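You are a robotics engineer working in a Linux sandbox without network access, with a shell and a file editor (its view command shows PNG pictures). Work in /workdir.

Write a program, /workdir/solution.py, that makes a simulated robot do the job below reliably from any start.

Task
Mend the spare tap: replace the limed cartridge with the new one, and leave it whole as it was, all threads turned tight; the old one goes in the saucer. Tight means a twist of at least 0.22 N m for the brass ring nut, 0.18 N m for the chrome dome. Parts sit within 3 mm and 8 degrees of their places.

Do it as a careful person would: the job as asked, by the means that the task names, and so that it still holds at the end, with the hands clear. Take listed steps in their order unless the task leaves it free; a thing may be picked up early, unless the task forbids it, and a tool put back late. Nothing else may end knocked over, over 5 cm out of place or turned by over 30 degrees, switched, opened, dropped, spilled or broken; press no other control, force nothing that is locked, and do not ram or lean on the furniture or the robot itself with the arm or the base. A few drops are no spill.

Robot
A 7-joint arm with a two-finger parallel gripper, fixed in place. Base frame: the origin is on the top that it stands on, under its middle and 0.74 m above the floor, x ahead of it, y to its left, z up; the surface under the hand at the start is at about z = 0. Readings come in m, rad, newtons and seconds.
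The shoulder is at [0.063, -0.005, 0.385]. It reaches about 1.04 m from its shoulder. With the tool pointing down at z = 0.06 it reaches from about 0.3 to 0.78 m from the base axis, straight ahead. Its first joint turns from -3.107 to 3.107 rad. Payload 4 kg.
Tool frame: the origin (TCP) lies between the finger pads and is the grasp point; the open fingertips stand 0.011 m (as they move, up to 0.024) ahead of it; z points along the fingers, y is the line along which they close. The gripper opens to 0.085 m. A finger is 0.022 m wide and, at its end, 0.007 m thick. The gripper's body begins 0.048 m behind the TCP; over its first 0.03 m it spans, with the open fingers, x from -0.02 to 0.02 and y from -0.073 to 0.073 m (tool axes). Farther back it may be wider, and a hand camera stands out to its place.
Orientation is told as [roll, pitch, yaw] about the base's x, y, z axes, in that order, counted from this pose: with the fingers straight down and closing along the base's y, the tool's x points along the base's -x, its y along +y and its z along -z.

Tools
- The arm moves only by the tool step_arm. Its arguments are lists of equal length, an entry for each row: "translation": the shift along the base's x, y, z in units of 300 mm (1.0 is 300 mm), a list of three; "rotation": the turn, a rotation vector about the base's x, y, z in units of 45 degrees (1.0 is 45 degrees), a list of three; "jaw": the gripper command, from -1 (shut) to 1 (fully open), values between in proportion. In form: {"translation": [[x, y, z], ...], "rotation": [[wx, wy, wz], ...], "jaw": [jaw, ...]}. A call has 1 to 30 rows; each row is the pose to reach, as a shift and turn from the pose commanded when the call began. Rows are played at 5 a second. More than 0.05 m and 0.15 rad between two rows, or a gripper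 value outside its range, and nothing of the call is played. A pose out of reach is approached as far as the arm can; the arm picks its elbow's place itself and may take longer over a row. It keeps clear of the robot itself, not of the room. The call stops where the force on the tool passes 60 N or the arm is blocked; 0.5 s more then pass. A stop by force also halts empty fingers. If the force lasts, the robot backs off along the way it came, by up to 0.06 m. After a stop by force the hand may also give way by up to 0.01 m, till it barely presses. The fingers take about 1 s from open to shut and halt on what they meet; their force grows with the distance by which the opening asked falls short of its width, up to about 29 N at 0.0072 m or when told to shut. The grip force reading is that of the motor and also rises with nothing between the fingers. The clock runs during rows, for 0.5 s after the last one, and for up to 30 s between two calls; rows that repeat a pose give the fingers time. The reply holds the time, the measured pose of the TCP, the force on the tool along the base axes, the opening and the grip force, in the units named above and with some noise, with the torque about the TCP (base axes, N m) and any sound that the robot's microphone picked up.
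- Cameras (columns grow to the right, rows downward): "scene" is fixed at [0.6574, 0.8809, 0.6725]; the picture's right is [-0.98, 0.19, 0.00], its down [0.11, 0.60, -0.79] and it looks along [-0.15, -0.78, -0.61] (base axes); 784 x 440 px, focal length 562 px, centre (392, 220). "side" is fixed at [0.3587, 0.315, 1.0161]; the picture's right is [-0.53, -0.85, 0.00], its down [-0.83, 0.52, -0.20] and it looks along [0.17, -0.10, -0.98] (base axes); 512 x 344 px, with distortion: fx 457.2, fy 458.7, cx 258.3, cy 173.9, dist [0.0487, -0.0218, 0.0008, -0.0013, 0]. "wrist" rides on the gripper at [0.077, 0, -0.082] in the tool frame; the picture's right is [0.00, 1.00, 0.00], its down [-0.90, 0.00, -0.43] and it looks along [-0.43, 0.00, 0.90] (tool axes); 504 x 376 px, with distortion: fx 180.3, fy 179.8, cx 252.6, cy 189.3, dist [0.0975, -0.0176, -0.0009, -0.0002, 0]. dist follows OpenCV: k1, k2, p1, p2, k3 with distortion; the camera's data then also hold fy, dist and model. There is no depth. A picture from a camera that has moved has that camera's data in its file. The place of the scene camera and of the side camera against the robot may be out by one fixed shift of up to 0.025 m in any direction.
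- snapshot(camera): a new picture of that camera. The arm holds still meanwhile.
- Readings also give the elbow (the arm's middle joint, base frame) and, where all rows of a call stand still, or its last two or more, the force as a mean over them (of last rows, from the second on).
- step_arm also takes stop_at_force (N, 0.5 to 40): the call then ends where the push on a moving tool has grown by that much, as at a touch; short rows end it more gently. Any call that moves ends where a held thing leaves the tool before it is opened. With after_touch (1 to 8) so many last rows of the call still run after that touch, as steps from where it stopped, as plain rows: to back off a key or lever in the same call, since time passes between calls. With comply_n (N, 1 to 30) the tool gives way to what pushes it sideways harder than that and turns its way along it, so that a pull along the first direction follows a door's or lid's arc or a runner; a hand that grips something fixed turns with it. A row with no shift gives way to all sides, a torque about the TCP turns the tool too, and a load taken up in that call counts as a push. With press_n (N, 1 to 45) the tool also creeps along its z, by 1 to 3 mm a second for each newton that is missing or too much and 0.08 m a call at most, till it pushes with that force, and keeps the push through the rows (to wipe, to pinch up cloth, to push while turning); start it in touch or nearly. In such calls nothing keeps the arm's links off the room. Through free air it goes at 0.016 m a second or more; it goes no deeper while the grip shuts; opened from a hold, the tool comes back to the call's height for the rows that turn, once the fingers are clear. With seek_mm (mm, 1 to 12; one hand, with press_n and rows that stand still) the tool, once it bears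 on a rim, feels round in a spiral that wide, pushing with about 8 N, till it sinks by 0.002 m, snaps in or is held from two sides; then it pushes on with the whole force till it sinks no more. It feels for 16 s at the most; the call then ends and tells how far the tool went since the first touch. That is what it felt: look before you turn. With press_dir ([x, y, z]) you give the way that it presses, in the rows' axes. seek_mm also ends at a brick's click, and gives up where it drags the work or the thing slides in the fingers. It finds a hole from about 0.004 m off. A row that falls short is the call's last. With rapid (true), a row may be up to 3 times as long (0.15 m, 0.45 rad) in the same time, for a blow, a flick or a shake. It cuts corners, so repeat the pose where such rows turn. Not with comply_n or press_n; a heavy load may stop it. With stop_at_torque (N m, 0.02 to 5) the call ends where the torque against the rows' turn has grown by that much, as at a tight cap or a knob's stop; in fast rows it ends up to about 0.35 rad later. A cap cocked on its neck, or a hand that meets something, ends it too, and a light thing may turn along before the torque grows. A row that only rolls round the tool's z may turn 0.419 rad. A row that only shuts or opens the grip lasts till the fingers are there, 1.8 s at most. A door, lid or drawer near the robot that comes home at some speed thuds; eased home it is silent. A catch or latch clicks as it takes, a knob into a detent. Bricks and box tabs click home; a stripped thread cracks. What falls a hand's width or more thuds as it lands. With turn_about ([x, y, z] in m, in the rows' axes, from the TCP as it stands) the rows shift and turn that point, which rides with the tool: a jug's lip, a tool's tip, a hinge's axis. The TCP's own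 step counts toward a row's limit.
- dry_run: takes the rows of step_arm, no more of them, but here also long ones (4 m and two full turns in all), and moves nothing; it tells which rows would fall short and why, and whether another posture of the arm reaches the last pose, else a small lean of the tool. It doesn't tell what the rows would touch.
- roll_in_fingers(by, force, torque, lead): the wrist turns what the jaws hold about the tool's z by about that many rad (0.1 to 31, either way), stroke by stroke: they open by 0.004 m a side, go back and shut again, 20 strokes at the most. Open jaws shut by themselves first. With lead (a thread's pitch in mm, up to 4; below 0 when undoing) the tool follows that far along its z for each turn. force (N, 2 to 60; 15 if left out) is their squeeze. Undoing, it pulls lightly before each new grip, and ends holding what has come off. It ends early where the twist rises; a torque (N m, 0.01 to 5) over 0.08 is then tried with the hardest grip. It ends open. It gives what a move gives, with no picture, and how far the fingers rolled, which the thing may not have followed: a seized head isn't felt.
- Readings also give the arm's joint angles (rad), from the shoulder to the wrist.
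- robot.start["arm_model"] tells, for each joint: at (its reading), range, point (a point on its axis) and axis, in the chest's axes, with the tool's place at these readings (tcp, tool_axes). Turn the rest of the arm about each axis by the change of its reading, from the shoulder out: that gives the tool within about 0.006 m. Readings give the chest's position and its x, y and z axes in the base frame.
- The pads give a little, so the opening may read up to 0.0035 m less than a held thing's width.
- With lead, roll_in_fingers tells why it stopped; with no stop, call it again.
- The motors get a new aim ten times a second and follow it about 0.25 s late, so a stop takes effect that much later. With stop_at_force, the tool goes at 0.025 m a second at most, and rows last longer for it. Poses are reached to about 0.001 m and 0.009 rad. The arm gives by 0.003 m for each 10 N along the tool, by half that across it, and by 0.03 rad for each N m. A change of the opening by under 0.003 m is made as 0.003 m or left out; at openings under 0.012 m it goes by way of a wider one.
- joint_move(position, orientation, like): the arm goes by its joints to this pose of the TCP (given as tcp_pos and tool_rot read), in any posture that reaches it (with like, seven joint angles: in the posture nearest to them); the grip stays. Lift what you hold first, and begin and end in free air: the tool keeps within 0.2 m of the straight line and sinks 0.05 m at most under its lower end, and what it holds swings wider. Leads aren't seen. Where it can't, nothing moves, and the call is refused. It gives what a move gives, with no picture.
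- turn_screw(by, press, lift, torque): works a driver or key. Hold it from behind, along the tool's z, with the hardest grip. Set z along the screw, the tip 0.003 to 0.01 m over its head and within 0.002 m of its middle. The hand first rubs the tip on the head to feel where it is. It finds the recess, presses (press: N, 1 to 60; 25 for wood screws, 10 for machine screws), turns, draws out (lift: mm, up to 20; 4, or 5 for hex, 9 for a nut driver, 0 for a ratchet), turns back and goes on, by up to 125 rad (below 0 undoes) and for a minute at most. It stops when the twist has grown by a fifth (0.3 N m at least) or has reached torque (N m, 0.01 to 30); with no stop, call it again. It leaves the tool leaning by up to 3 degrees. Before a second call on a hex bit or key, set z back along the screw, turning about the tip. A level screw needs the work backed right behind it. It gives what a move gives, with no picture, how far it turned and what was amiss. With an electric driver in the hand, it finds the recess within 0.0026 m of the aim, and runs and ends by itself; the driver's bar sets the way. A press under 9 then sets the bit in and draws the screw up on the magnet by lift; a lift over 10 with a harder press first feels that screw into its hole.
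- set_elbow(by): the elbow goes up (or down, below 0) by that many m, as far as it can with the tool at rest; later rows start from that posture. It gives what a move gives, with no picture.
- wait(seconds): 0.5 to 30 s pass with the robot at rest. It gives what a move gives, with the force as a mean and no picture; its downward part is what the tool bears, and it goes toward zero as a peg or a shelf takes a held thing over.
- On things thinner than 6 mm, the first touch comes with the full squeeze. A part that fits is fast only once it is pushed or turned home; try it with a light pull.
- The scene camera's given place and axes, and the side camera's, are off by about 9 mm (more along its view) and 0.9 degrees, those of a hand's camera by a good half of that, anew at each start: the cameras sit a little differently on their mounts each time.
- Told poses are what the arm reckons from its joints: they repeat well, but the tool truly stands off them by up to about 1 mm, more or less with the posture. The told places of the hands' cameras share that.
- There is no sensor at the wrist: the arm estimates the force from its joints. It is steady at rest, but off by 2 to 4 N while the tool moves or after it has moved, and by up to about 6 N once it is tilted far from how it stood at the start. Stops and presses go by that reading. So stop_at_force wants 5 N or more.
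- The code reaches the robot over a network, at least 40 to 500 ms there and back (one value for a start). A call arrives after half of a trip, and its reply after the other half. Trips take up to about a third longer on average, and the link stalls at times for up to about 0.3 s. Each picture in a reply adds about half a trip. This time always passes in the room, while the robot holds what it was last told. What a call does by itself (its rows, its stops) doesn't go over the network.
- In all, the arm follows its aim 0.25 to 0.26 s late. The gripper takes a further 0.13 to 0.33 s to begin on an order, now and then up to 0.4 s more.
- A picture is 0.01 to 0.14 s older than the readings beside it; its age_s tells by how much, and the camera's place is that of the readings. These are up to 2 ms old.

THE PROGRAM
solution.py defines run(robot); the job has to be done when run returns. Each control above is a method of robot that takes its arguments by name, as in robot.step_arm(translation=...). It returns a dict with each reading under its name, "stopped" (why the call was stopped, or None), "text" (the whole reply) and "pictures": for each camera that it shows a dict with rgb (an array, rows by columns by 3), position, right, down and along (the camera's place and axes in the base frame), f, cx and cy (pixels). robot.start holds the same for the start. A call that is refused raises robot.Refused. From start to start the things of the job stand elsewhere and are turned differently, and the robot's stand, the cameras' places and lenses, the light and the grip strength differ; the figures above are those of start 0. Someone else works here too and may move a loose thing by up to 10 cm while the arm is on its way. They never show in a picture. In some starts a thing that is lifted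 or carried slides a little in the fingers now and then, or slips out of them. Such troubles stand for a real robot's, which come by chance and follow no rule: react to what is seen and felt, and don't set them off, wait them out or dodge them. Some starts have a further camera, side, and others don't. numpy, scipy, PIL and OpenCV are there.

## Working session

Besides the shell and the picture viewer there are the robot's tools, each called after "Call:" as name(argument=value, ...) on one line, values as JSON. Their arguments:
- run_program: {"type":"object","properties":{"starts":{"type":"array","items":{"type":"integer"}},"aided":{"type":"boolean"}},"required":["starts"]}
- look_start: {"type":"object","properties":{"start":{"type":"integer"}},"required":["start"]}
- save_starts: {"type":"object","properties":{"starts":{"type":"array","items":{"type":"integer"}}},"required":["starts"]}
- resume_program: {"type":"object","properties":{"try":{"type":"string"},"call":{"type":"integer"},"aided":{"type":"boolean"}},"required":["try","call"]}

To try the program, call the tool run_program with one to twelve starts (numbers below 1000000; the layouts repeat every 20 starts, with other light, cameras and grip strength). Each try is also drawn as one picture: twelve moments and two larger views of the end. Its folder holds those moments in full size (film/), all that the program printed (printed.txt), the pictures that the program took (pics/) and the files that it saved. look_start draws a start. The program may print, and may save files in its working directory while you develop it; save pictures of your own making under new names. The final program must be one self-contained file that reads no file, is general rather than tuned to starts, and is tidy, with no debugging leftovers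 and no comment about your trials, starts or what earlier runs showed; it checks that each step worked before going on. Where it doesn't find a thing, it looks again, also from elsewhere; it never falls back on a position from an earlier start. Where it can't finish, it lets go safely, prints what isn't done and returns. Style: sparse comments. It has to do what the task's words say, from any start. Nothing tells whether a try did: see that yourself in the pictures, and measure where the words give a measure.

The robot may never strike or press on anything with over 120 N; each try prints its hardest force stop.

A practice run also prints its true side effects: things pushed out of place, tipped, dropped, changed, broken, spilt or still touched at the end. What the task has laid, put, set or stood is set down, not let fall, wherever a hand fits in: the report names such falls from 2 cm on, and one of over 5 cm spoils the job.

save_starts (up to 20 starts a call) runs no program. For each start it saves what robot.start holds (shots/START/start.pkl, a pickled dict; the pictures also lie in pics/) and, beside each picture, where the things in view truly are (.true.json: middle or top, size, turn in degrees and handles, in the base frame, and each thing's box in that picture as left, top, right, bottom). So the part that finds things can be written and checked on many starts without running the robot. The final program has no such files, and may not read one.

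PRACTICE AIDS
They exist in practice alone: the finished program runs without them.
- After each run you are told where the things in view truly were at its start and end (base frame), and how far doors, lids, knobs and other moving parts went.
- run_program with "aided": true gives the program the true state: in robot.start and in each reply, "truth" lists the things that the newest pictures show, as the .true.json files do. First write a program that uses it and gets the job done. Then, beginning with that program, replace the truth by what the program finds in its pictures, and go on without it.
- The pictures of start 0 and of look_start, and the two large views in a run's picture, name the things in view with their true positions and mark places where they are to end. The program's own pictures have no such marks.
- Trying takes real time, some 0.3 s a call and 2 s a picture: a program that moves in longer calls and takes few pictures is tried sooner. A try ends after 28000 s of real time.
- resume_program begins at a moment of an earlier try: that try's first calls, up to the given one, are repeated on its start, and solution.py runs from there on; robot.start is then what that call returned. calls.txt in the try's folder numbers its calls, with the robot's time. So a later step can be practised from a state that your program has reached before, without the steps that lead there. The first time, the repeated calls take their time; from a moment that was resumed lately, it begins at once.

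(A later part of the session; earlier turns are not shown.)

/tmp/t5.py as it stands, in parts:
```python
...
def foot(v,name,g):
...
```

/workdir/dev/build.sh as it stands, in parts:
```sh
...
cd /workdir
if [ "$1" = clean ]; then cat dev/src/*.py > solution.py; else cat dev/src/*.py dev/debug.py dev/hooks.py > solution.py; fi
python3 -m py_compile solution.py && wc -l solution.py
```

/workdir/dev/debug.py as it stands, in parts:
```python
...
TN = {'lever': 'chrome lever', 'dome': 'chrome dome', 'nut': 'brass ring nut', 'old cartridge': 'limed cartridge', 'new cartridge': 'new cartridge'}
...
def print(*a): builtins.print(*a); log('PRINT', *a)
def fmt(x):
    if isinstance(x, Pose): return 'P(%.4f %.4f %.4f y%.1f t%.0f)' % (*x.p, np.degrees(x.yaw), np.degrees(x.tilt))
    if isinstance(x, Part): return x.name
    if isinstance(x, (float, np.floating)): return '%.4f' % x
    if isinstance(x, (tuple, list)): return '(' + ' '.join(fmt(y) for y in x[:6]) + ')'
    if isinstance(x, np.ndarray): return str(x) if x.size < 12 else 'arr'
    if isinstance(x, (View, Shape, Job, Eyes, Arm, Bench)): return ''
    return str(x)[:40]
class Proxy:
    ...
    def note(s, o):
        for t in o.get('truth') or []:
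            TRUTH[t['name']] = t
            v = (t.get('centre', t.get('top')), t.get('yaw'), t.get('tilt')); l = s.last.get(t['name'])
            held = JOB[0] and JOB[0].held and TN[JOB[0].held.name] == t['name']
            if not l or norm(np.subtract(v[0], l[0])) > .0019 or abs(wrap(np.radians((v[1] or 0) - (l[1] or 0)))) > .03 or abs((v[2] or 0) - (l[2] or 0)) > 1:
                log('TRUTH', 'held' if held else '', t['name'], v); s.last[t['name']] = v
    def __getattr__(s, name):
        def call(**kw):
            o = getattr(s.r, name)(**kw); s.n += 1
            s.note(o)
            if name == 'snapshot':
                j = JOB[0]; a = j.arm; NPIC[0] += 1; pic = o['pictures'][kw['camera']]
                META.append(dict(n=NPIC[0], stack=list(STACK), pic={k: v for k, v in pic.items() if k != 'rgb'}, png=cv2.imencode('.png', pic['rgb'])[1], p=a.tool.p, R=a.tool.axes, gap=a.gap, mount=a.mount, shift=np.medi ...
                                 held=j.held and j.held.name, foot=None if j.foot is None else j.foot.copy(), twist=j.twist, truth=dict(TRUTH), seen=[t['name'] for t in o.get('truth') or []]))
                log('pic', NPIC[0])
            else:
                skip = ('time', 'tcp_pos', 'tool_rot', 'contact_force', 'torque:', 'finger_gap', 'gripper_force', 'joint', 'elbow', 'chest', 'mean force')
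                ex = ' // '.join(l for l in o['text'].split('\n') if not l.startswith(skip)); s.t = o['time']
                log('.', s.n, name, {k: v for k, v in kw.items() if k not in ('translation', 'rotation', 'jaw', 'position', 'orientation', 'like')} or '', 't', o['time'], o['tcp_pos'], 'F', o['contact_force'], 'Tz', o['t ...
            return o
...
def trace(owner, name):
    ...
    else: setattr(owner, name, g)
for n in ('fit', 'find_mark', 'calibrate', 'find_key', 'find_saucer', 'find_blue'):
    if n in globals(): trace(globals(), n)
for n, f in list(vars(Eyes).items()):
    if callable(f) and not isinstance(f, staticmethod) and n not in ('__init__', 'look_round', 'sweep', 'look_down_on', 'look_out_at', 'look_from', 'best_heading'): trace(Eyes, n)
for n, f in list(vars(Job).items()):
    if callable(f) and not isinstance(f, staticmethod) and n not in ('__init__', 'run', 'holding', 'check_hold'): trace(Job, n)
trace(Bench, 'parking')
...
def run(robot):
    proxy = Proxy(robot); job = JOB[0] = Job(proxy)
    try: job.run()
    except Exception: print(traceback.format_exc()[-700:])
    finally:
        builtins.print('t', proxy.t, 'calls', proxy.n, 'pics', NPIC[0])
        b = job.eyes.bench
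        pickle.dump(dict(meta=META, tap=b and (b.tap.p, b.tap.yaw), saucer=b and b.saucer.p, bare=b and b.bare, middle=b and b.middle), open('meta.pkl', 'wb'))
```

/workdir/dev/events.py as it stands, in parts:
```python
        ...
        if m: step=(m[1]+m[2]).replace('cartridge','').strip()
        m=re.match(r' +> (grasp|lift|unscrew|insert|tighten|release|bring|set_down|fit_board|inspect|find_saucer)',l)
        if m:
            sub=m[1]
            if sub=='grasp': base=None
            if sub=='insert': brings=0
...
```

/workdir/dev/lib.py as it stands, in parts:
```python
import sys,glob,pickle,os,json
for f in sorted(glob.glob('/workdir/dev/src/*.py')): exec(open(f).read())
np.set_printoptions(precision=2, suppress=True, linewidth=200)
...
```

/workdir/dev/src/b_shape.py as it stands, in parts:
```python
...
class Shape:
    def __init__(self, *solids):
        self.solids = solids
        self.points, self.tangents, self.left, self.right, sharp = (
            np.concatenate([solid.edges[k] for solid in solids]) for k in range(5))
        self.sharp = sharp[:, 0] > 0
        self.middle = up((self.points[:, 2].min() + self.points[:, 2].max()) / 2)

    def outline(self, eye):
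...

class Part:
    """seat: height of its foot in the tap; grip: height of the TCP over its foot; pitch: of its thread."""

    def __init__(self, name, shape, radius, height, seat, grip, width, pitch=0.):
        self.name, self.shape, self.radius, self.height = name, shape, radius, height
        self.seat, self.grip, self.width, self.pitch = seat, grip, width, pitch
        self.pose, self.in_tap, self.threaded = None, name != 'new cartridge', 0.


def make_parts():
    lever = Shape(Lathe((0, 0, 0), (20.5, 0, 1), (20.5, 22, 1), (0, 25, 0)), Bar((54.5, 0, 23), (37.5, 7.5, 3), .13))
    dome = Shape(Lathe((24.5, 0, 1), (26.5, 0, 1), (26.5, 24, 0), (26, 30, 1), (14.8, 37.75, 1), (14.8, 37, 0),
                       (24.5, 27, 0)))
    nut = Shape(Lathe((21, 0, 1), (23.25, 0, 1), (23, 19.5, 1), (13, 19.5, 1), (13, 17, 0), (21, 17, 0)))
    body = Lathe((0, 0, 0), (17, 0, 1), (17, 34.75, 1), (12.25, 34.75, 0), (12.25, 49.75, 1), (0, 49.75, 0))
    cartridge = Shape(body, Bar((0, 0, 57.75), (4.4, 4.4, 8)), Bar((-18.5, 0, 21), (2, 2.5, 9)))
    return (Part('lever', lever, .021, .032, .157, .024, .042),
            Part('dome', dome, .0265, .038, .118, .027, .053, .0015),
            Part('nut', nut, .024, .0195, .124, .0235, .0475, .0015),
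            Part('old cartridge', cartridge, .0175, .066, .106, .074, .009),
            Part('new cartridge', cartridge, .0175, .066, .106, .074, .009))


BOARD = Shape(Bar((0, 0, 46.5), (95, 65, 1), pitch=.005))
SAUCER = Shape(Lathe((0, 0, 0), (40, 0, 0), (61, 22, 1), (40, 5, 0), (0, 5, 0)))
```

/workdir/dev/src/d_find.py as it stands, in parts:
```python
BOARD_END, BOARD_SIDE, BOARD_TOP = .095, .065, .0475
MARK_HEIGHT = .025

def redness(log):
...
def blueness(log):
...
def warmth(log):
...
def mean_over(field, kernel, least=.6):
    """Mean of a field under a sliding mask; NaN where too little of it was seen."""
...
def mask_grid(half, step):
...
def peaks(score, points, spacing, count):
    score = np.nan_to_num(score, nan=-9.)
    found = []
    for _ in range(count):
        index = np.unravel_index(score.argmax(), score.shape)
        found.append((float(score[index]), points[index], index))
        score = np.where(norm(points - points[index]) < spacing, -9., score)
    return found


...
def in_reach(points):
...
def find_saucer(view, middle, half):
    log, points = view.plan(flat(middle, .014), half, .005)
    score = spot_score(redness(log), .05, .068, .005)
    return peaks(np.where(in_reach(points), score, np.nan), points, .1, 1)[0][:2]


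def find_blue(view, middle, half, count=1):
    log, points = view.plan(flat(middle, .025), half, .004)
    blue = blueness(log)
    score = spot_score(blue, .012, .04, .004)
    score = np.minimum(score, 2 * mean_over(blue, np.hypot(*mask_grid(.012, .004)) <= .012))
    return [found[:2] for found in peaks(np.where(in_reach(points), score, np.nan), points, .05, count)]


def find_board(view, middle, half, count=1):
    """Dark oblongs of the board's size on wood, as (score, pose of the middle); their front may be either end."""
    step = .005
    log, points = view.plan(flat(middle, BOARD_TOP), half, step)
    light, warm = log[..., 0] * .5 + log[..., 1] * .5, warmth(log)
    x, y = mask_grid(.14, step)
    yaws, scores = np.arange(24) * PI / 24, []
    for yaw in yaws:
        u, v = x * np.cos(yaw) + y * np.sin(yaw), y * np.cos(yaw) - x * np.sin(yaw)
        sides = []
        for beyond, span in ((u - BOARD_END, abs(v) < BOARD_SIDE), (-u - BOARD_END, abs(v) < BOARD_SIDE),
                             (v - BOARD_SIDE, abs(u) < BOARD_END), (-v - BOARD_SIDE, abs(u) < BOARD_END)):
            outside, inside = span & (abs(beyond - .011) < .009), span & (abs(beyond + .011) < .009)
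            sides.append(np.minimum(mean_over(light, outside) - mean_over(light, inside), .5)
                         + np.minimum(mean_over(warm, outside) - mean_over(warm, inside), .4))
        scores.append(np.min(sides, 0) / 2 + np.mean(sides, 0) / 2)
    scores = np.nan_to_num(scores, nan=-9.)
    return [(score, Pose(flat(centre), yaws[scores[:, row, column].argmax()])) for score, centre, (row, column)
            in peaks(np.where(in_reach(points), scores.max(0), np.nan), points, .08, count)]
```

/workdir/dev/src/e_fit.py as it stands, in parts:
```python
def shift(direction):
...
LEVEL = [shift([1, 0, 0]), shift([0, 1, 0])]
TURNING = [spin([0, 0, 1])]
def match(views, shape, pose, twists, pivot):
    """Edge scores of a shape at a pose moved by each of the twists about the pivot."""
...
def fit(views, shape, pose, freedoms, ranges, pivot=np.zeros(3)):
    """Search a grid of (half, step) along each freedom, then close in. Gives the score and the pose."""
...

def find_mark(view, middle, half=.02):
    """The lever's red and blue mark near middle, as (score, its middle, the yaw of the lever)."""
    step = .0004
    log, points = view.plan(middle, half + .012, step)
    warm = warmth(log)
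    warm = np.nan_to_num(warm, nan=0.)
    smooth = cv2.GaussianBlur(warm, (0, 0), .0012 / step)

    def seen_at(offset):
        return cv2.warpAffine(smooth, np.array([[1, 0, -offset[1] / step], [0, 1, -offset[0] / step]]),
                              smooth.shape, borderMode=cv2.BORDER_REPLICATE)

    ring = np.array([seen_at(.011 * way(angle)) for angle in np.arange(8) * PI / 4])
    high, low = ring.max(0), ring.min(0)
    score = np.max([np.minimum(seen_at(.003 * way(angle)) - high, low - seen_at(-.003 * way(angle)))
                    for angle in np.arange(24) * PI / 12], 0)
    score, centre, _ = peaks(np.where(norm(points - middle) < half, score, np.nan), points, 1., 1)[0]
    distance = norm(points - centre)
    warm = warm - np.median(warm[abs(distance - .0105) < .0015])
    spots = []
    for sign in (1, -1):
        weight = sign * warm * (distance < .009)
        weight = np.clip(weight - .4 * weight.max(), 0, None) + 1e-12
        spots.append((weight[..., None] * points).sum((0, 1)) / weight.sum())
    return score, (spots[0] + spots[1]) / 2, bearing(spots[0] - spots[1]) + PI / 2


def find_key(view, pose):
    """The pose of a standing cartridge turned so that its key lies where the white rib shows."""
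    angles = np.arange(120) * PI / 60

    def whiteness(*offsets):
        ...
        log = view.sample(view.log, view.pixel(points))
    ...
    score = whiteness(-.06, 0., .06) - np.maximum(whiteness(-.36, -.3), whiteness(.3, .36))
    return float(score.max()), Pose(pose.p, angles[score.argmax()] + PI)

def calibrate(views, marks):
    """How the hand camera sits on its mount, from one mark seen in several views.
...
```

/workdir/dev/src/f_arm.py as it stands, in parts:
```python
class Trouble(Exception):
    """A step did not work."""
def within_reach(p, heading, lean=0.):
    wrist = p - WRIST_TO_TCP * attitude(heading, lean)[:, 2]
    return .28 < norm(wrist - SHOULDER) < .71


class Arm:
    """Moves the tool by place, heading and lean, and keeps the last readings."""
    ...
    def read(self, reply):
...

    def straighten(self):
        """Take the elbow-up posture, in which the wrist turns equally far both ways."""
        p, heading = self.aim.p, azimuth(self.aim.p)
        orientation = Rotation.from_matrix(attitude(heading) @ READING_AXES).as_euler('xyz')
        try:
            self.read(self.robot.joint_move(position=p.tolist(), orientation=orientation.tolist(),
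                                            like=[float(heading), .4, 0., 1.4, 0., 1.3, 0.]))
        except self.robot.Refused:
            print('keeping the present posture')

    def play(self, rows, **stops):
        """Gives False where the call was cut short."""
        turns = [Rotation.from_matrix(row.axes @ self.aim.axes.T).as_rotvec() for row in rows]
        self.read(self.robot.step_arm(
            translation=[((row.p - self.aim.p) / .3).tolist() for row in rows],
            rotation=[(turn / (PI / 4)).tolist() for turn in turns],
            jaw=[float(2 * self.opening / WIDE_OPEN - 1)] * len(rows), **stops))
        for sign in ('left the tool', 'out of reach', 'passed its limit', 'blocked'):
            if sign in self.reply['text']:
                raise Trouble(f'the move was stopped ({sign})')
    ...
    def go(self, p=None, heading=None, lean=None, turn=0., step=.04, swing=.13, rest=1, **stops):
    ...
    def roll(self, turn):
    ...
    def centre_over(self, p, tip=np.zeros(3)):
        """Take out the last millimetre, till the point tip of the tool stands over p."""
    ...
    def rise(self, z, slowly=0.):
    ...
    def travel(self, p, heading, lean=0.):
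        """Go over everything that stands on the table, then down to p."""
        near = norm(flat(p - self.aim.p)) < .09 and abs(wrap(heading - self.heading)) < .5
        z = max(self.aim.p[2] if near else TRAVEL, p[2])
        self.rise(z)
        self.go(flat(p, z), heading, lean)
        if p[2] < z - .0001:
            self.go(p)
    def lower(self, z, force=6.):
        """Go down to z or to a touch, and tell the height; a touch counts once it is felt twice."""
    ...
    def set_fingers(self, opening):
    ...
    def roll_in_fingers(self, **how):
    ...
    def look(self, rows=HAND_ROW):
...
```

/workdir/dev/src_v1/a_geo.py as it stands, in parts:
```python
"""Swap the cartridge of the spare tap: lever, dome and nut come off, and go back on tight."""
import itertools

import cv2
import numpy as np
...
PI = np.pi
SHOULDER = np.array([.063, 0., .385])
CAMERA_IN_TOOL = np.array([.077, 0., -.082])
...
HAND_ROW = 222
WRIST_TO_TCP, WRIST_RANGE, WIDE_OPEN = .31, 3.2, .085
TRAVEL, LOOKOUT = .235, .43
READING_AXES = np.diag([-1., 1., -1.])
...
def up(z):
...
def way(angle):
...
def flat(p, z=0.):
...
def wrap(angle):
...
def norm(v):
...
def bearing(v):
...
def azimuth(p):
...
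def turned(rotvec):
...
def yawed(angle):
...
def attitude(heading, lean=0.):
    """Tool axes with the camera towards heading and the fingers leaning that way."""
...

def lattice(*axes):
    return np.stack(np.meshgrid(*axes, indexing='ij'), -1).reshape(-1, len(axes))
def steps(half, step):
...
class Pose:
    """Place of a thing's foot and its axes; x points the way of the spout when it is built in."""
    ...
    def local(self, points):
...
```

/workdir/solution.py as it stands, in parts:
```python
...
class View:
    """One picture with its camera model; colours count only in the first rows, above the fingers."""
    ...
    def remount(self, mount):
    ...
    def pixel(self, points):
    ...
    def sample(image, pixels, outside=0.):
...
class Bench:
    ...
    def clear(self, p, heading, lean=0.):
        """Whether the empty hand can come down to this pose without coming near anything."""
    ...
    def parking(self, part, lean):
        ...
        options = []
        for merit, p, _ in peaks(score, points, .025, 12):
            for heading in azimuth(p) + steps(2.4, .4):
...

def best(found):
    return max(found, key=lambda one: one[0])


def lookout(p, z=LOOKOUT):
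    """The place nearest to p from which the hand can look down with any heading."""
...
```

View /tmp/a.png

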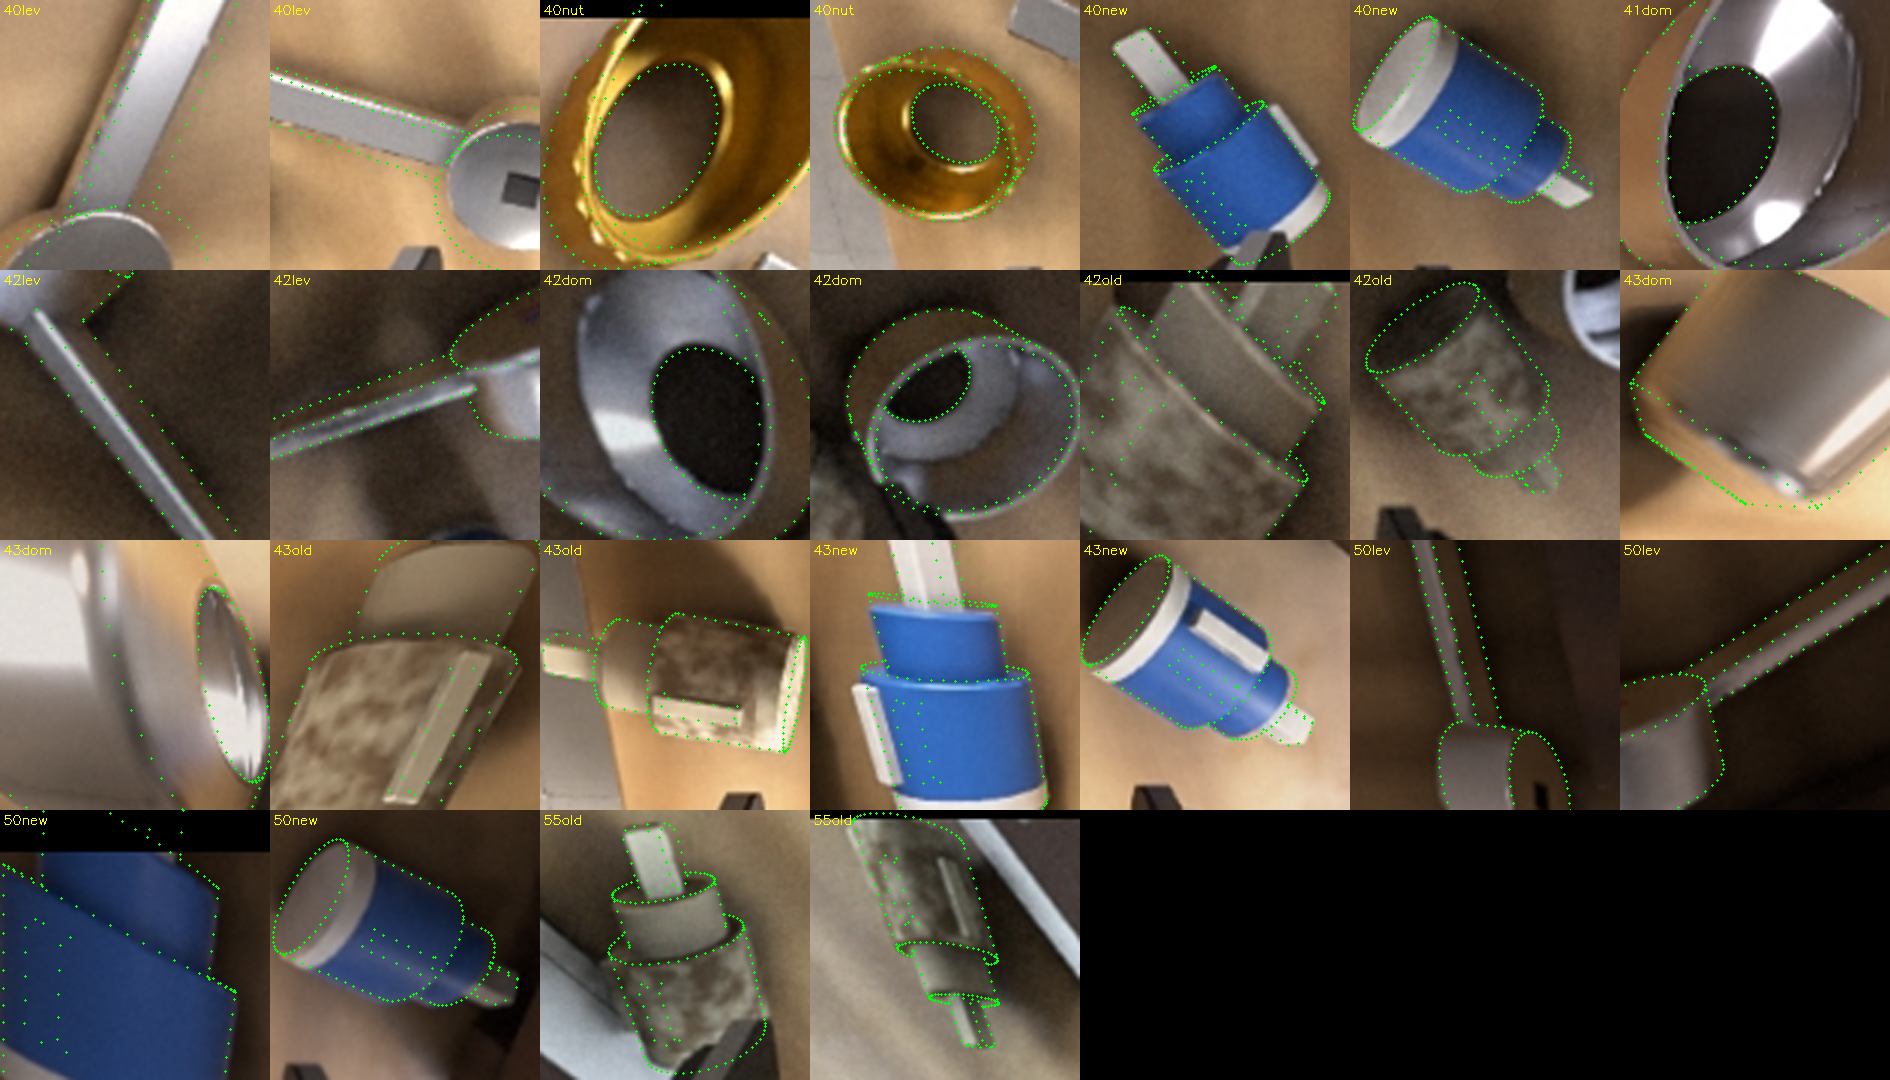

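```bash
cd /workdir && cp -r dev/src dev/src_v2 && python3 - <<'EOF'
def sub(f,a,b,n=1):
    s=open('dev/src/'+f).read(); assert s.count(a)>=1,(f,a); open('dev/src/'+f,'w').write(s.replace(a,b,n))
sub('a_geo.py',"import itertools\n","import itertools\nfrom contextlib import suppress\n")
sub('a_geo.py',"WRIST_TO_TCP, WRIST_RANGE, WIDE_OPEN = .31, 3.2, .085","WRIST_TO_TCP, TCP_TO_TIPS, WRIST_RANGE, WIDE_OPEN = .31, .024, 3.2, .085")
sub('a_geo.py',"def lattice(","def best(found):\n    return max(found, key=lambda one: one[0])\n\n\ndef lattice(")
sub('b_shape.py',"self.middle = up((self.points[:, 2].min() + self.points[:, 2].max()) / 2)\n","""self.middle = (self.points.min(0) + self.points.max(0)) / 2

    def lowest(self, pose):
        return pose(self.points)[:, 2].min()

    def resting(self, p, axes):
        \"\"\"The pose with these axes in which the shape has its middle over p and rests at p's height.\"\"\"
        return Pose(p - flat(axes @ self.middle, self.lowest(Pose(np.zeros(3), axes))), axes)
""")
s=open('dev/src/b_shape.py').read()
a=s.index('class Part:'); b=s.index('def make_parts')
s=s[:a]+'''class Part:
    """Heights count from the foot: waist is that of its widest round, grip that of the TCP when it is built in.

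    seat is the height of the foot in the tap, width the opening at the grip, and rests are the ways it can lie.
    """

    def __init__(self, name, shape, rests, radius, height, waist, seat, grip, width, pitch=0.):
        self.name, self.shape, self.rests = name, shape, [np.eye(3)] + rests
        self.radius, self.height, self.waist = radius, height, waist
        self.seat, self.grip, self.width, self.pitch = seat, grip, width, pitch
        self.pose, self.in_tap, self.threaded = None, name != 'new cartridge', 0.
        self.has_handle = name == 'lever'


'''+s[b:]
a=s.index("    return (Part('lever'"); b=s.index("BOARD = ")
s=s[:a]+'''    lying, upturned = turned([0, PI / 2, 0]), turned([0, PI, 0])
    lever_rests = [turned([0, PI + .07, 0])] + [turned([0, .14, 0]) @ turned([side, 0, 0]) for side in (PI / 2, -PI / 2)]
    return (Part('lever', lever, lever_rests, .021, .032, .012, .157, .024, .042),
            Part('dome', dome, [lying, upturned], .0265, .038, .015, .118, .027, .053, .0015),
            Part('nut', nut, [lying, upturned], .024, .0195, .01, .124, .0235, .0475, .0015),
            Part('old cartridge', cartridge, [lying], .0175, .066, .02, .106, .074, .009),
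            Part('new cartridge', cartridge, [lying], .0175, .066, .02, .106, .074, .009))


'''+s[b:]
open('dev/src/b_shape.py','w').write(s)

sub('d_find.py',"def find_board(",'''def oddness(log, step):
    """How far the colours in each spot of a plan stand out from those round about."""
    seen = np.isfinite(log).all(-1)
    log = np.nan_to_num(log - np.median(log[seen], 0))
    log -= cv2.medianBlur(np.clip(128 + 64 * log, 0, 255).astype(np.uint8), 31) / 64 - 2
    odd = np.minimum(abs(log).mean(-1) + abs(warmth(log)), .8)
    return mean_over(np.where(seen, odd, np.nan), np.hypot(*mask_grid(.02, step)) <= .02)


def find_board(''')
open('dev/src/d_find.py','a').write('''def board_sides(view, board):
    """For each side of the board, how much lighter and warmer it is just outside than just inside."""
    sides = []
    for k, (out, half) in enumerate([(BOARD_END, BOARD_SIDE), (BOARD_SIDE, BOARD_END)] * 2):
        normal, along = way(board.yaw + k * PI / 2), way(board.yaw + (k + 1) * PI / 2)
        points = board.p + up(BOARD_TOP) + out * normal + np.outer(np.linspace(-half, half, 30), along)
        outside, inside = view.sample(view.log, view.pixel([points + .004 * normal, points - .004 * normal]), np.nan)
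        step = np.nan_to_num(outside - inside)
        sides.append(np.mean(step[:, :2].mean(1).clip(-.3, .3) + warmth(step).clip(-.2, .2)))
    return np.array(sides)


''')
sub('e_fit.py',"def find_mark(",'''def fit_resting(views, part, p):
    """The best of all the ways in which a part can rest near p, as (score, pose)."""
    shape, found = part.shape, []
    for rest in part.rests:
        turns = part.has_handle or abs(rest[2, 2]) < .5
        twists = lattice(steps(.036, .003), steps(.036, .003), [0.], [0.], [0.], steps(.087 * turns, .087))
        rough = []
        for yaw in np.arange(24 if turns else 1) * PI / 12:
            pose = shape.resting(p, yawed(yaw) @ rest)
            scores = match(views, shape, pose, twists, pose(shape.middle))
            twist = twists[scores.argmax()]
            rough.append((scores.max(), shape.resting(p + twist[:3], yawed(yaw + twist[5]) @ rest)))
        for _, pose in sorted(rough, key=lambda one: -one[0])[:3]:
            found.append(fit(views, shape, pose, LEVEL + TURNING, [(.003, .0015)] * 2 + [(.09, .03)], shape.middle))
    return best(found)


def is_blue(view, pose):
    log = view.sample(view.log, view.pixel(pose([[up(.025), up(.035), up(.042)]])))
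    return np.nan_to_num(blueness(log)).mean() > .3


def find_mark(''')
sub('e_fit.py',"return float(score.max()), Pose(pose.p, angles[score.argmax()] + PI)","return Pose(pose.p, angles[score.argmax()] + PI)")

sub('f_arm.py',"    return .28 < norm(wrist - SHOULDER) < .71\n",'''    return .28 < norm(wrist - SHOULDER) < .71 and min(norm(flat(wrist - SHOULDER)), norm(flat(p - SHOULDER))) > .19


def lookout(p, z=LOOKOUT):
    """The place nearest to p from which the hand can look down with any heading."""
    return flat(SHOULDER, z) + np.clip(norm(flat(p - SHOULDER)), .33, .56) * way(azimuth(p))


def tip_depth(lean):
    """How far the fingertips reach under the TCP."""
    return TCP_TO_TIPS * np.cos(lean) + .011 * abs(np.sin(lean))
''')
s=open('dev/src/f_arm.py').read()
a=s.index("    def straighten("); b=s.index("    def play(")
s=s[:a]+'''    def straighten(self):
        """Take the elbow-up posture, in which the wrist turns equally far both ways."""
        p, heading = self.aim.p, azimuth(self.aim.p)
        orientation = Rotation.from_matrix(attitude(heading) @ READING_AXES).as_euler('xyz')
        with suppress(self.robot.Refused):
            self.read(self.robot.joint_move(position=p.tolist(), orientation=orientation.tolist(),
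                                            like=[float(heading), .4, 0., 1.4, 0., 1.3, 0.]))
            self.lean = 0.

    def withdraw(self):
        """Go up and back to the usual posture, from wherever the hand was stopped."""
        self.lean = np.arcsin(self.aim.axes[:, 2] @ way(self.heading))
        with suppress(Trouble):
            self.rise(TRAVEL, slowly=.003)
        with suppress(Trouble):
            self.go(lookout(self.aim.p, max(self.height, .33)), lean=0.)
        self.straighten()

'''+s[b:]
s=s.replace("""        self.rise(z)
        self.go(flat(p, z), heading, lean)
""","""        self.rise(z)
        self.go(flat(p, z), heading, lean)
""").replace("near = norm(flat(p - self.aim.p)) < .09 and abs(wrap(heading - self.heading)) < .5","near = norm(flat(p - self.aim.p)) < .09 and abs(wrap(heading - self.heading)) + abs(lean - self.lean) < .3")
open('dev/src/f_arm.py','w').write(s)
EOF
cat > dev/src/g_bench.py <<'EOF'
HAND_BALLS = np.array([[.077, 0, -.082, .035], [0, .055, -.06, .025], [0, -.055, -.06, .025], [0, .04, -.005, .016],
                       [0, -.04, -.005, .016], [0, 0, -.12, .045], [0, 0, -.2, .055], [0, 0, -.3, .065]])
TAP_POSTS = np.array([[0, .03, .19], [.05, .015, .135], [.085, .015, .135], [.12, .015, .135], [.155, .015, .135]])
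HANDLE = np.array([[.04, 0., .023], [.065, 0., .025], [.088, 0., .028]])
TALLEST = .28


class Bench:
    """What stands where: the tap, the saucer, the parts, and the bare wood round them."""
    CELL = .005
    HALF = .55

    def __init__(self, views, tap, saucer, parts):
        self.tap, self.saucer, self.parts = tap, saucer, parts
        self.middle, self.taken = tap.p, []
        plans = [view.plan(self.middle, self.HALF, self.CELL) for view in views]
        points = plans[0][1]
        warm = np.nan_to_num([mean_over(warmth(log), np.ones((3, 3))) for log, _ in plans], nan=-1.).max(0)
        wood = warm > .6 * np.median(warm[abs(norm(points - tap.p) - .2) < .06].clip(.2))
        wood |= self.beside_board(points) < .03
        for centre, radius, _ in self.posts():
            wood |= norm(points - centre) < radius + .025
        wood = cv2.morphologyEx(wood.astype(np.uint8), cv2.MORPH_CLOSE, np.ones((3, 3), np.uint8))
        self.bare = cv2.distanceTransform(wood, cv2.DIST_L2, 5) * self.CELL

    def part_posts(self, without=None):
        """The parts that stand or lie about, as upright cylinders: (middle, radius, height)."""
        posts = []
        for part in self.parts:
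            if part.pose and part is not without:
                top = part.pose(part.shape.points)[:, 2].max()
                posts += [(flat(part.pose(up(z))), part.radius, top) for z in (.01, part.height - .01)]
                posts += [(flat(part.pose(point)), .01, top) for point in HANDLE if part.has_handle]
        return posts

    def posts(self, without=None):
        return ([(self.tap([x, 0, 0]), radius, height) for x, radius, height in TAP_POSTS]
                + [(self.saucer.p, .062, .022)] + [(p, .04, .07) for p in self.taken] + self.part_posts(without))

    def beside_board(self, points):
        return norm((abs(self.tap.local(points)[..., :2] - [BOARD_AHEAD, 0.]) - [BOARD_END, BOARD_SIDE]).clip(0))

    def bare_at(self, points):
        cells = np.round((points - self.middle + self.HALF)[..., :2] / self.CELL).astype(int)
        cells = cells.clip(0, len(self.bare) - 1)
        return self.bare[cells[..., 0], cells[..., 1]]

    def room(self, points, without=None):
        """How far each point is from the nearest thing; whatever isn't wood counts as a tall wall."""
        things = [(self.bare_at(points), TALLEST), (self.beside_board(points), BOARD_TOP)]
        things += [((norm((points - centre)[..., :2]) - radius).clip(0), height)
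                   for centre, radius, height in self.posts(without)]
        return np.min([np.hypot(beside, (points[..., 2] - height).clip(0)) for beside, height in things], 0)

    def leeways(self, p, heading, lean=0., without=None):
        """The room round each ball of the hand as it comes down to a pose; far below zero out of reach."""
        reach = within_reach(p, heading, lean) and within_reach(flat(p, max(p[2], TRAVEL)), heading, lean)
        return self.room(Pose(p, attitude(heading, lean))(HAND_BALLS[:, :3]), without) - HAND_BALLS[:, 3] - (not reach)

    def ease(self, p, heading, lean=0., without=None):
        """Higher for a tool pose that leaves the hand more room and turns the wrist less."""
        wrist = abs(wrap(heading - azimuth(p)))
        room = self.leeways(p, heading, lean, without).clip(None, .03)
        return room.mean() + room.min() - .002 * wrist - .05 * (wrist > 2.8)

    def parking(self, part, height, lean, twist):
        """A free place near the tap, with the heading from which the hand serves it best."""
        points = self.tap.p + lattice(steps(.4, .01), steps(.4, .01), [0.])
        score = self.room(points, part).clip(None, .095) - .05 * norm(points - self.tap.p)
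        score[abs(norm((points - SHOULDER)[:, :2]) - .49 - .1 * (lean > 1)) > .15] = np.nan
        options = []
        for merit, p, _ in peaks(score, points, .025, 30):
            for heading in azimuth(p) + steps(2.4 if lean < 1 else .8, .4):
                handle = self.room(Pose(p, heading - twist)(HANDLE * [1, 0, 0]), part).min() * part.has_handle
                options.append((merit + self.ease(p + up(height), heading, lean, part) + min(handle, .07), p, heading))
        _, p, heading = best(options)
        if self.room(p, part) < .04:
            raise Trouble(f'there is no room for the {part.name}')
        return p, heading


EOF
cat > dev/src/h_eyes.py <<'EOF'
def reaching_lean(p):
    """The least lean of the hand with which it reaches out to p on the table."""
    leans = [lean for lean in (0., .3, .55, .8) if all(within_reach(flat(p, z), azimuth(p), lean) for z in (.07, TRAVEL))]
    return (leans + [1.])[0]


class Eyes:
    """Finds the things with the hand camera and keeps the bench up to date."""

    def __init__(self, arm, parts):
        self.arm, self.parts = arm, parts
        self.bench = self.board = self.board_look = self.tap_on_board = self.overview = None

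    def look_round(self, p, z=LOOKOUT):
        p = lookout(p, z)
        self.arm.rise(z)
        self.arm.go(p, lean=0.)
        for turn in (0., 2.1, -2.1):
            if turn <= 0:
                self.arm.straighten()
            self.arm.go(p, azimuth(p) + turn)
            yield self.arm.look()

    def sweep(self):
        """Pictures from ever more places round the tap."""
        for offset in way(np.arange(6) * PI / 3) * .22:
            if self.bench.bare_at(lookout(self.bench.tap.p + offset)) > .03:
                yield from self.look_round(self.bench.tap.p + offset, .33)

    def look_down_on(self, p, heading, z):
        self.arm.travel(flat(p, z) - .07 * way(heading), heading)
        return self.arm.look()

    def look_out_at(self, p, lean):
        heading = azimuth(p)
        self.arm.travel(flat(p, TRAVEL + .015) - min(.034 + .27 * lean, .22) * way(heading), heading, lean)
        return self.arm.look()

    def look_from(self, p, direction):
        """A slanting picture of p from that side, as close as there is room for; None if there is none."""
        headings = sorted(direction + np.radians([50, 70, 90, -50, -70, -90]), key=lambda one: abs(wrap(one - azimuth(p))))
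        for distance, heading in itertools.product((.18, .23, .29, .36, .45), headings):
            eye = p + distance * (.5 * way(direction) + up(.866))
            place = eye - attitude(heading) @ CAMERA_IN_TOOL
            if self.bench.leeways(place, heading).min() > .01 and self.bench.room(np.linspace(p, eye, 12)[3:]).min() > 0:
                with suppress(Trouble):
                    self.arm.travel(place, heading)
                    return self.arm.look()
                self.arm.withdraw()
                break
        return None

    def likely_places(self):
        """Where to look for the tap: between saucer and cartridge as the fixed cameras show them, then elsewhere."""
        views = [View(picture, rows=len(picture['rgb']))
                 for name, picture in self.arm.robot.start['pictures'].items() if name != 'wrist']
        saucer = best(find_saucer(view, SHOULDER, 1.) for view in views)
        cartridge = best(find_blue(view, SHOULDER, 1.) for view in views)
        places = [p for (score, p), least in ((saucer, .3), (cartridge, .62)) if score > least]
        return [np.mean(places, 0)] * (len(places) == 2) + places + [self.arm.aim.p]

    @staticmethod
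    def boards_in(views, middle, half):
        found = sorted((one for view in views for one in find_board(view, middle, half, 3)), key=lambda one: -one[0])
        boards = []
        for _, p in found:
            if within_reach(flat(p, TRAVEL), azimuth(p)) and all(norm(p - other) > .06 for other in boards):
                boards.append(p)
        return boards[:3]

    def survey(self):
        for place in self.likely_places():
            views = list(self.look_round(place))
            for p in self.boards_in(views, self.arm.aim.p, .45):
                if tap := self.calibrate_on(p):
                    self.chart(views, tap)
                    return
                self.arm.rise(LOOKOUT)
        raise Trouble('the tap was not found')

    def calibrate_on(self, p):
        """Watch the lever's mark from all round: that gives the camera's true mount and the pose of the tap."""
        mark, outward = flat(p, MARK_HEIGHT), azimuth(p)
        views, marks, yaws = [], [], []
        for turn, back, z in ((0, .04, .31), (0, .07, .235), (0, 0, .22), (2.1, 0, .22), (2.1, .07, .235),
                              (-2.1, .04, .29), (-2.1, .07, .235), (-2.1, 0, .22)):
            self.arm.travel(flat(mark, z) - back * way(outward + turn), outward + turn)
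            view = self.arm.look(rows=HAND_ROW + 40)
            score, middle, yaw = find_mark(view, mark, .03 if marks else .06)
            if score > .08:
                views.append(view)
                marks.append(middle)
                yaws.append(yaw)
                mark = np.mean(marks, 0)
            elif not marks:
                return None
        mount, axis, errors = calibrate(views, marks)
        if (errors < .7).sum() < 6:
            return None
        self.arm.mount = mount
        return Pose(axis, bearing(way(np.array(yaws)).sum(0)))

    def chart(self, views, tap):
        self.board, self.board_look = self.fit_board(Pose(tap([BOARD_AHEAD, 0., 0.]), tap.yaw))
        self.tap_on_board = self.board.local(tap.p)
        if norm(self.tap_on_board + [BOARD_AHEAD, 0., 0.]) > .006:
            raise Trouble('the board is not where the tap stands')
        self.overview = list(self.look_round(tap.p))
        for view in views:
            view.remount(self.arm.mount)
        views = views + self.overview
        saucer = best(find_saucer(view, tap.p, .55) for view in views)[1]
        cartridge = best(find_blue(view, tap.p, .45) for view in views)[1]
        self.parts[-1].pose = Pose(flat(cartridge))
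        self.bench = Bench(views, Pose(tap.p, self.board.yaw), Pose(flat(saucer)), self.parts)

    def fit_board(self, guess, half=.01):
        """The board is always seen from the same side, so that a small move of it shows truly."""
        view = self.look_down_on(guess.p, azimuth(guess.p), TRAVEL + .005)
        _, board = fit([view], BOARD, guess, LEVEL + TURNING, [(half, .002), (half, .002), (8 * half, .02)])
        return board, board_sides(view, board)

    def board_guesses(self):
        yield self.board, .01
        for p in self.boards_in(list(self.look_round(self.board.p)), self.board.p, .3):
            yield Pose(p, self.board.yaw), .034

    def find_tap(self):
        for guess, half in self.board_guesses():
            board, sides = self.fit_board(guess, half)
            if norm(board.p - guess.p) > .004:
                board, sides = self.fit_board(board)
            if (sides > .5 * self.board_look - .04).all():
                self.board = board
                self.bench.tap = Pose(board(self.tap_on_board), board.yaw)
                return self.bench.tap
        raise Trouble('the tap was not found again')

    def saucer_guesses(self):
        yield self.bench.saucer.p
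        for view in itertools.chain(self.look_round(self.bench.saucer.p), self.sweep()):
            score, p = find_saucer(view, self.bench.tap.p, .6)
            if score > .3:
                yield flat(p)

    def find_saucer(self, lean=None):
        for guess in self.saucer_guesses():
            for _ in range(2):
                view = self.look_out_at(guess, reaching_lean(guess) if lean is None else lean)
                score, p = find_saucer(view, guess, .25)
                if score < .3:
                    break
                if norm(flat(p) - guess) < .025:
                    self.bench.saucer = fit([view], SAUCER, Pose(flat(p)), LEVEL, [(.012, .002)] * 2)[1]
                    return view
                guess = flat(p)
        raise Trouble('the saucer was not found')

    def saucer_is_filled(self):
        log, points = self.find_saucer().plan(self.bench.saucer.p + up(.02), .055, .002)
        red = redness(log)[norm((points - self.bench.saucer.p)[..., :2]) < .052]
        return np.mean(red < .4 * np.nanpercentile(red, 75)) > .08

    def inspect(self, part):
        """Whether a part stands upright near its last place with room to take it; if so, just where."""
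        guess = part.pose
        for _ in range(3):
            z = part.height + .04

            def poses(heading):
                return [(flat(guess.p, part.grip), heading, 0., part), (flat(guess.p, z) - .07 * way(heading), heading)]

            headings = guess.yaw + steps(.4, .2) if part.has_handle else azimuth(guess.p) + steps(2.6, .2)
            heading = max(headings, key=lambda one: sum(self.bench.ease(*pose) for pose in poses(one)))
            if min(self.bench.leeways(*pose).min() for pose in poses(heading)) < -.008:
                return False
            view = self.look_down_on(guess.p, heading, z)
            ranges = [(.018, .0015)] * 2 + [(.15 * part.has_handle, .03)]
            score, pose = fit([view], part.shape, guess, LEVEL + TURNING, ranges)
            if 'cartridge' in part.name:
                ranges = [(.001, .0005)] * 2 + [(.12, .03)]
                score, pose = fit([view], part.shape, find_key(view, pose), LEVEL + TURNING, ranges)
            if score < .45:
                return False
            if norm(pose.p - guess.p) < .008:
                part.pose = pose
                return True
            guess = pose
        return False

    def odd_spots(self, part):
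        """Places that may hold a stray part: first what has changed since the start, then whatever isn't wood."""
        middle, step = self.bench.middle, .004

        def spots(odd, points, least):
            for centre, radius, _ in self.bench.part_posts(part) + self.bench.posts()[:4]:
                odd = np.where(norm(points - centre) < radius + .02, .5 * odd, odd)
            return [p for score, p, _ in peaks(np.where(in_reach(points), odd, np.nan), points, .045, 5) if score > least]

        plans = [(view.plan(middle, .6, step), old.plan(middle, .6, step)[0])
                 for view, old in zip(self.look_round(middle), self.overview)]
        odd = np.sort([np.nan_to_num(oddness(log - old, step), nan=-1.) for (log, _), old in plans], 0)
        yield from spots(np.where(odd[1] < 0, .8 * odd[2], odd[1]), plans[0][0][1], .2)
        if part.lost:
            for view in self.sweep():
                log, points = view.plan(middle, .6, step)
                yield from spots(np.where(self.bench.room(points, part) > .02, oddness(log, step), 0.), points, .4)

    def examine(self, p):
        """Look at a place from three sides; gives the loose part that is there, with its pose noted, or None."""
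        views = (self.look_from(p + up(.015), azimuth(p) + turn) for turn in np.radians([180, 60, -60, 120, -120, 0, 150]))
        views = list(itertools.islice(filter(None, views), 3))
        if not views:
            return None
        floors = [p] + [p + up(BOARD_TOP)] * int(self.bench.beside_board(p) < .03)
        floors += [p + up(.005)] * int(norm(p - self.bench.saucer.p) < .05)
        found = [(*fit_resting(views, part, floor), part) for part in self.parts if not part.in_tap for floor in floors]
        score, pose, part = best([(0., None, None)] + [
            (score, pose, part) for score, pose, part in found if is_blue(views[0], pose) == (part is self.parts[-1])])
        if score < .55:
            return None
        part.pose = pose
        return part

    def search(self, part):
        """Find a part however it lies; its pose is None where that fails."""
        last = [flat(part.pose(part.shape.middle))] if part.pose else []
        seen = []
        for p in itertools.chain(last, self.odd_spots(part)):
            if len(seen) < 12 and all(norm(p - other) > .025 for other in seen):
                seen.append(p)
                if self.examine(p) is part:
                    part.lost = False
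                    return
        part.pose, part.lost = None, True

    def lever_sits_right(self):
        tap = self.find_tap()
        mark = tap.p + up(MARK_HEIGHT)
        score, middle, yaw = find_mark(self.look_down_on(mark, azimuth(mark), TRAVEL), mark)
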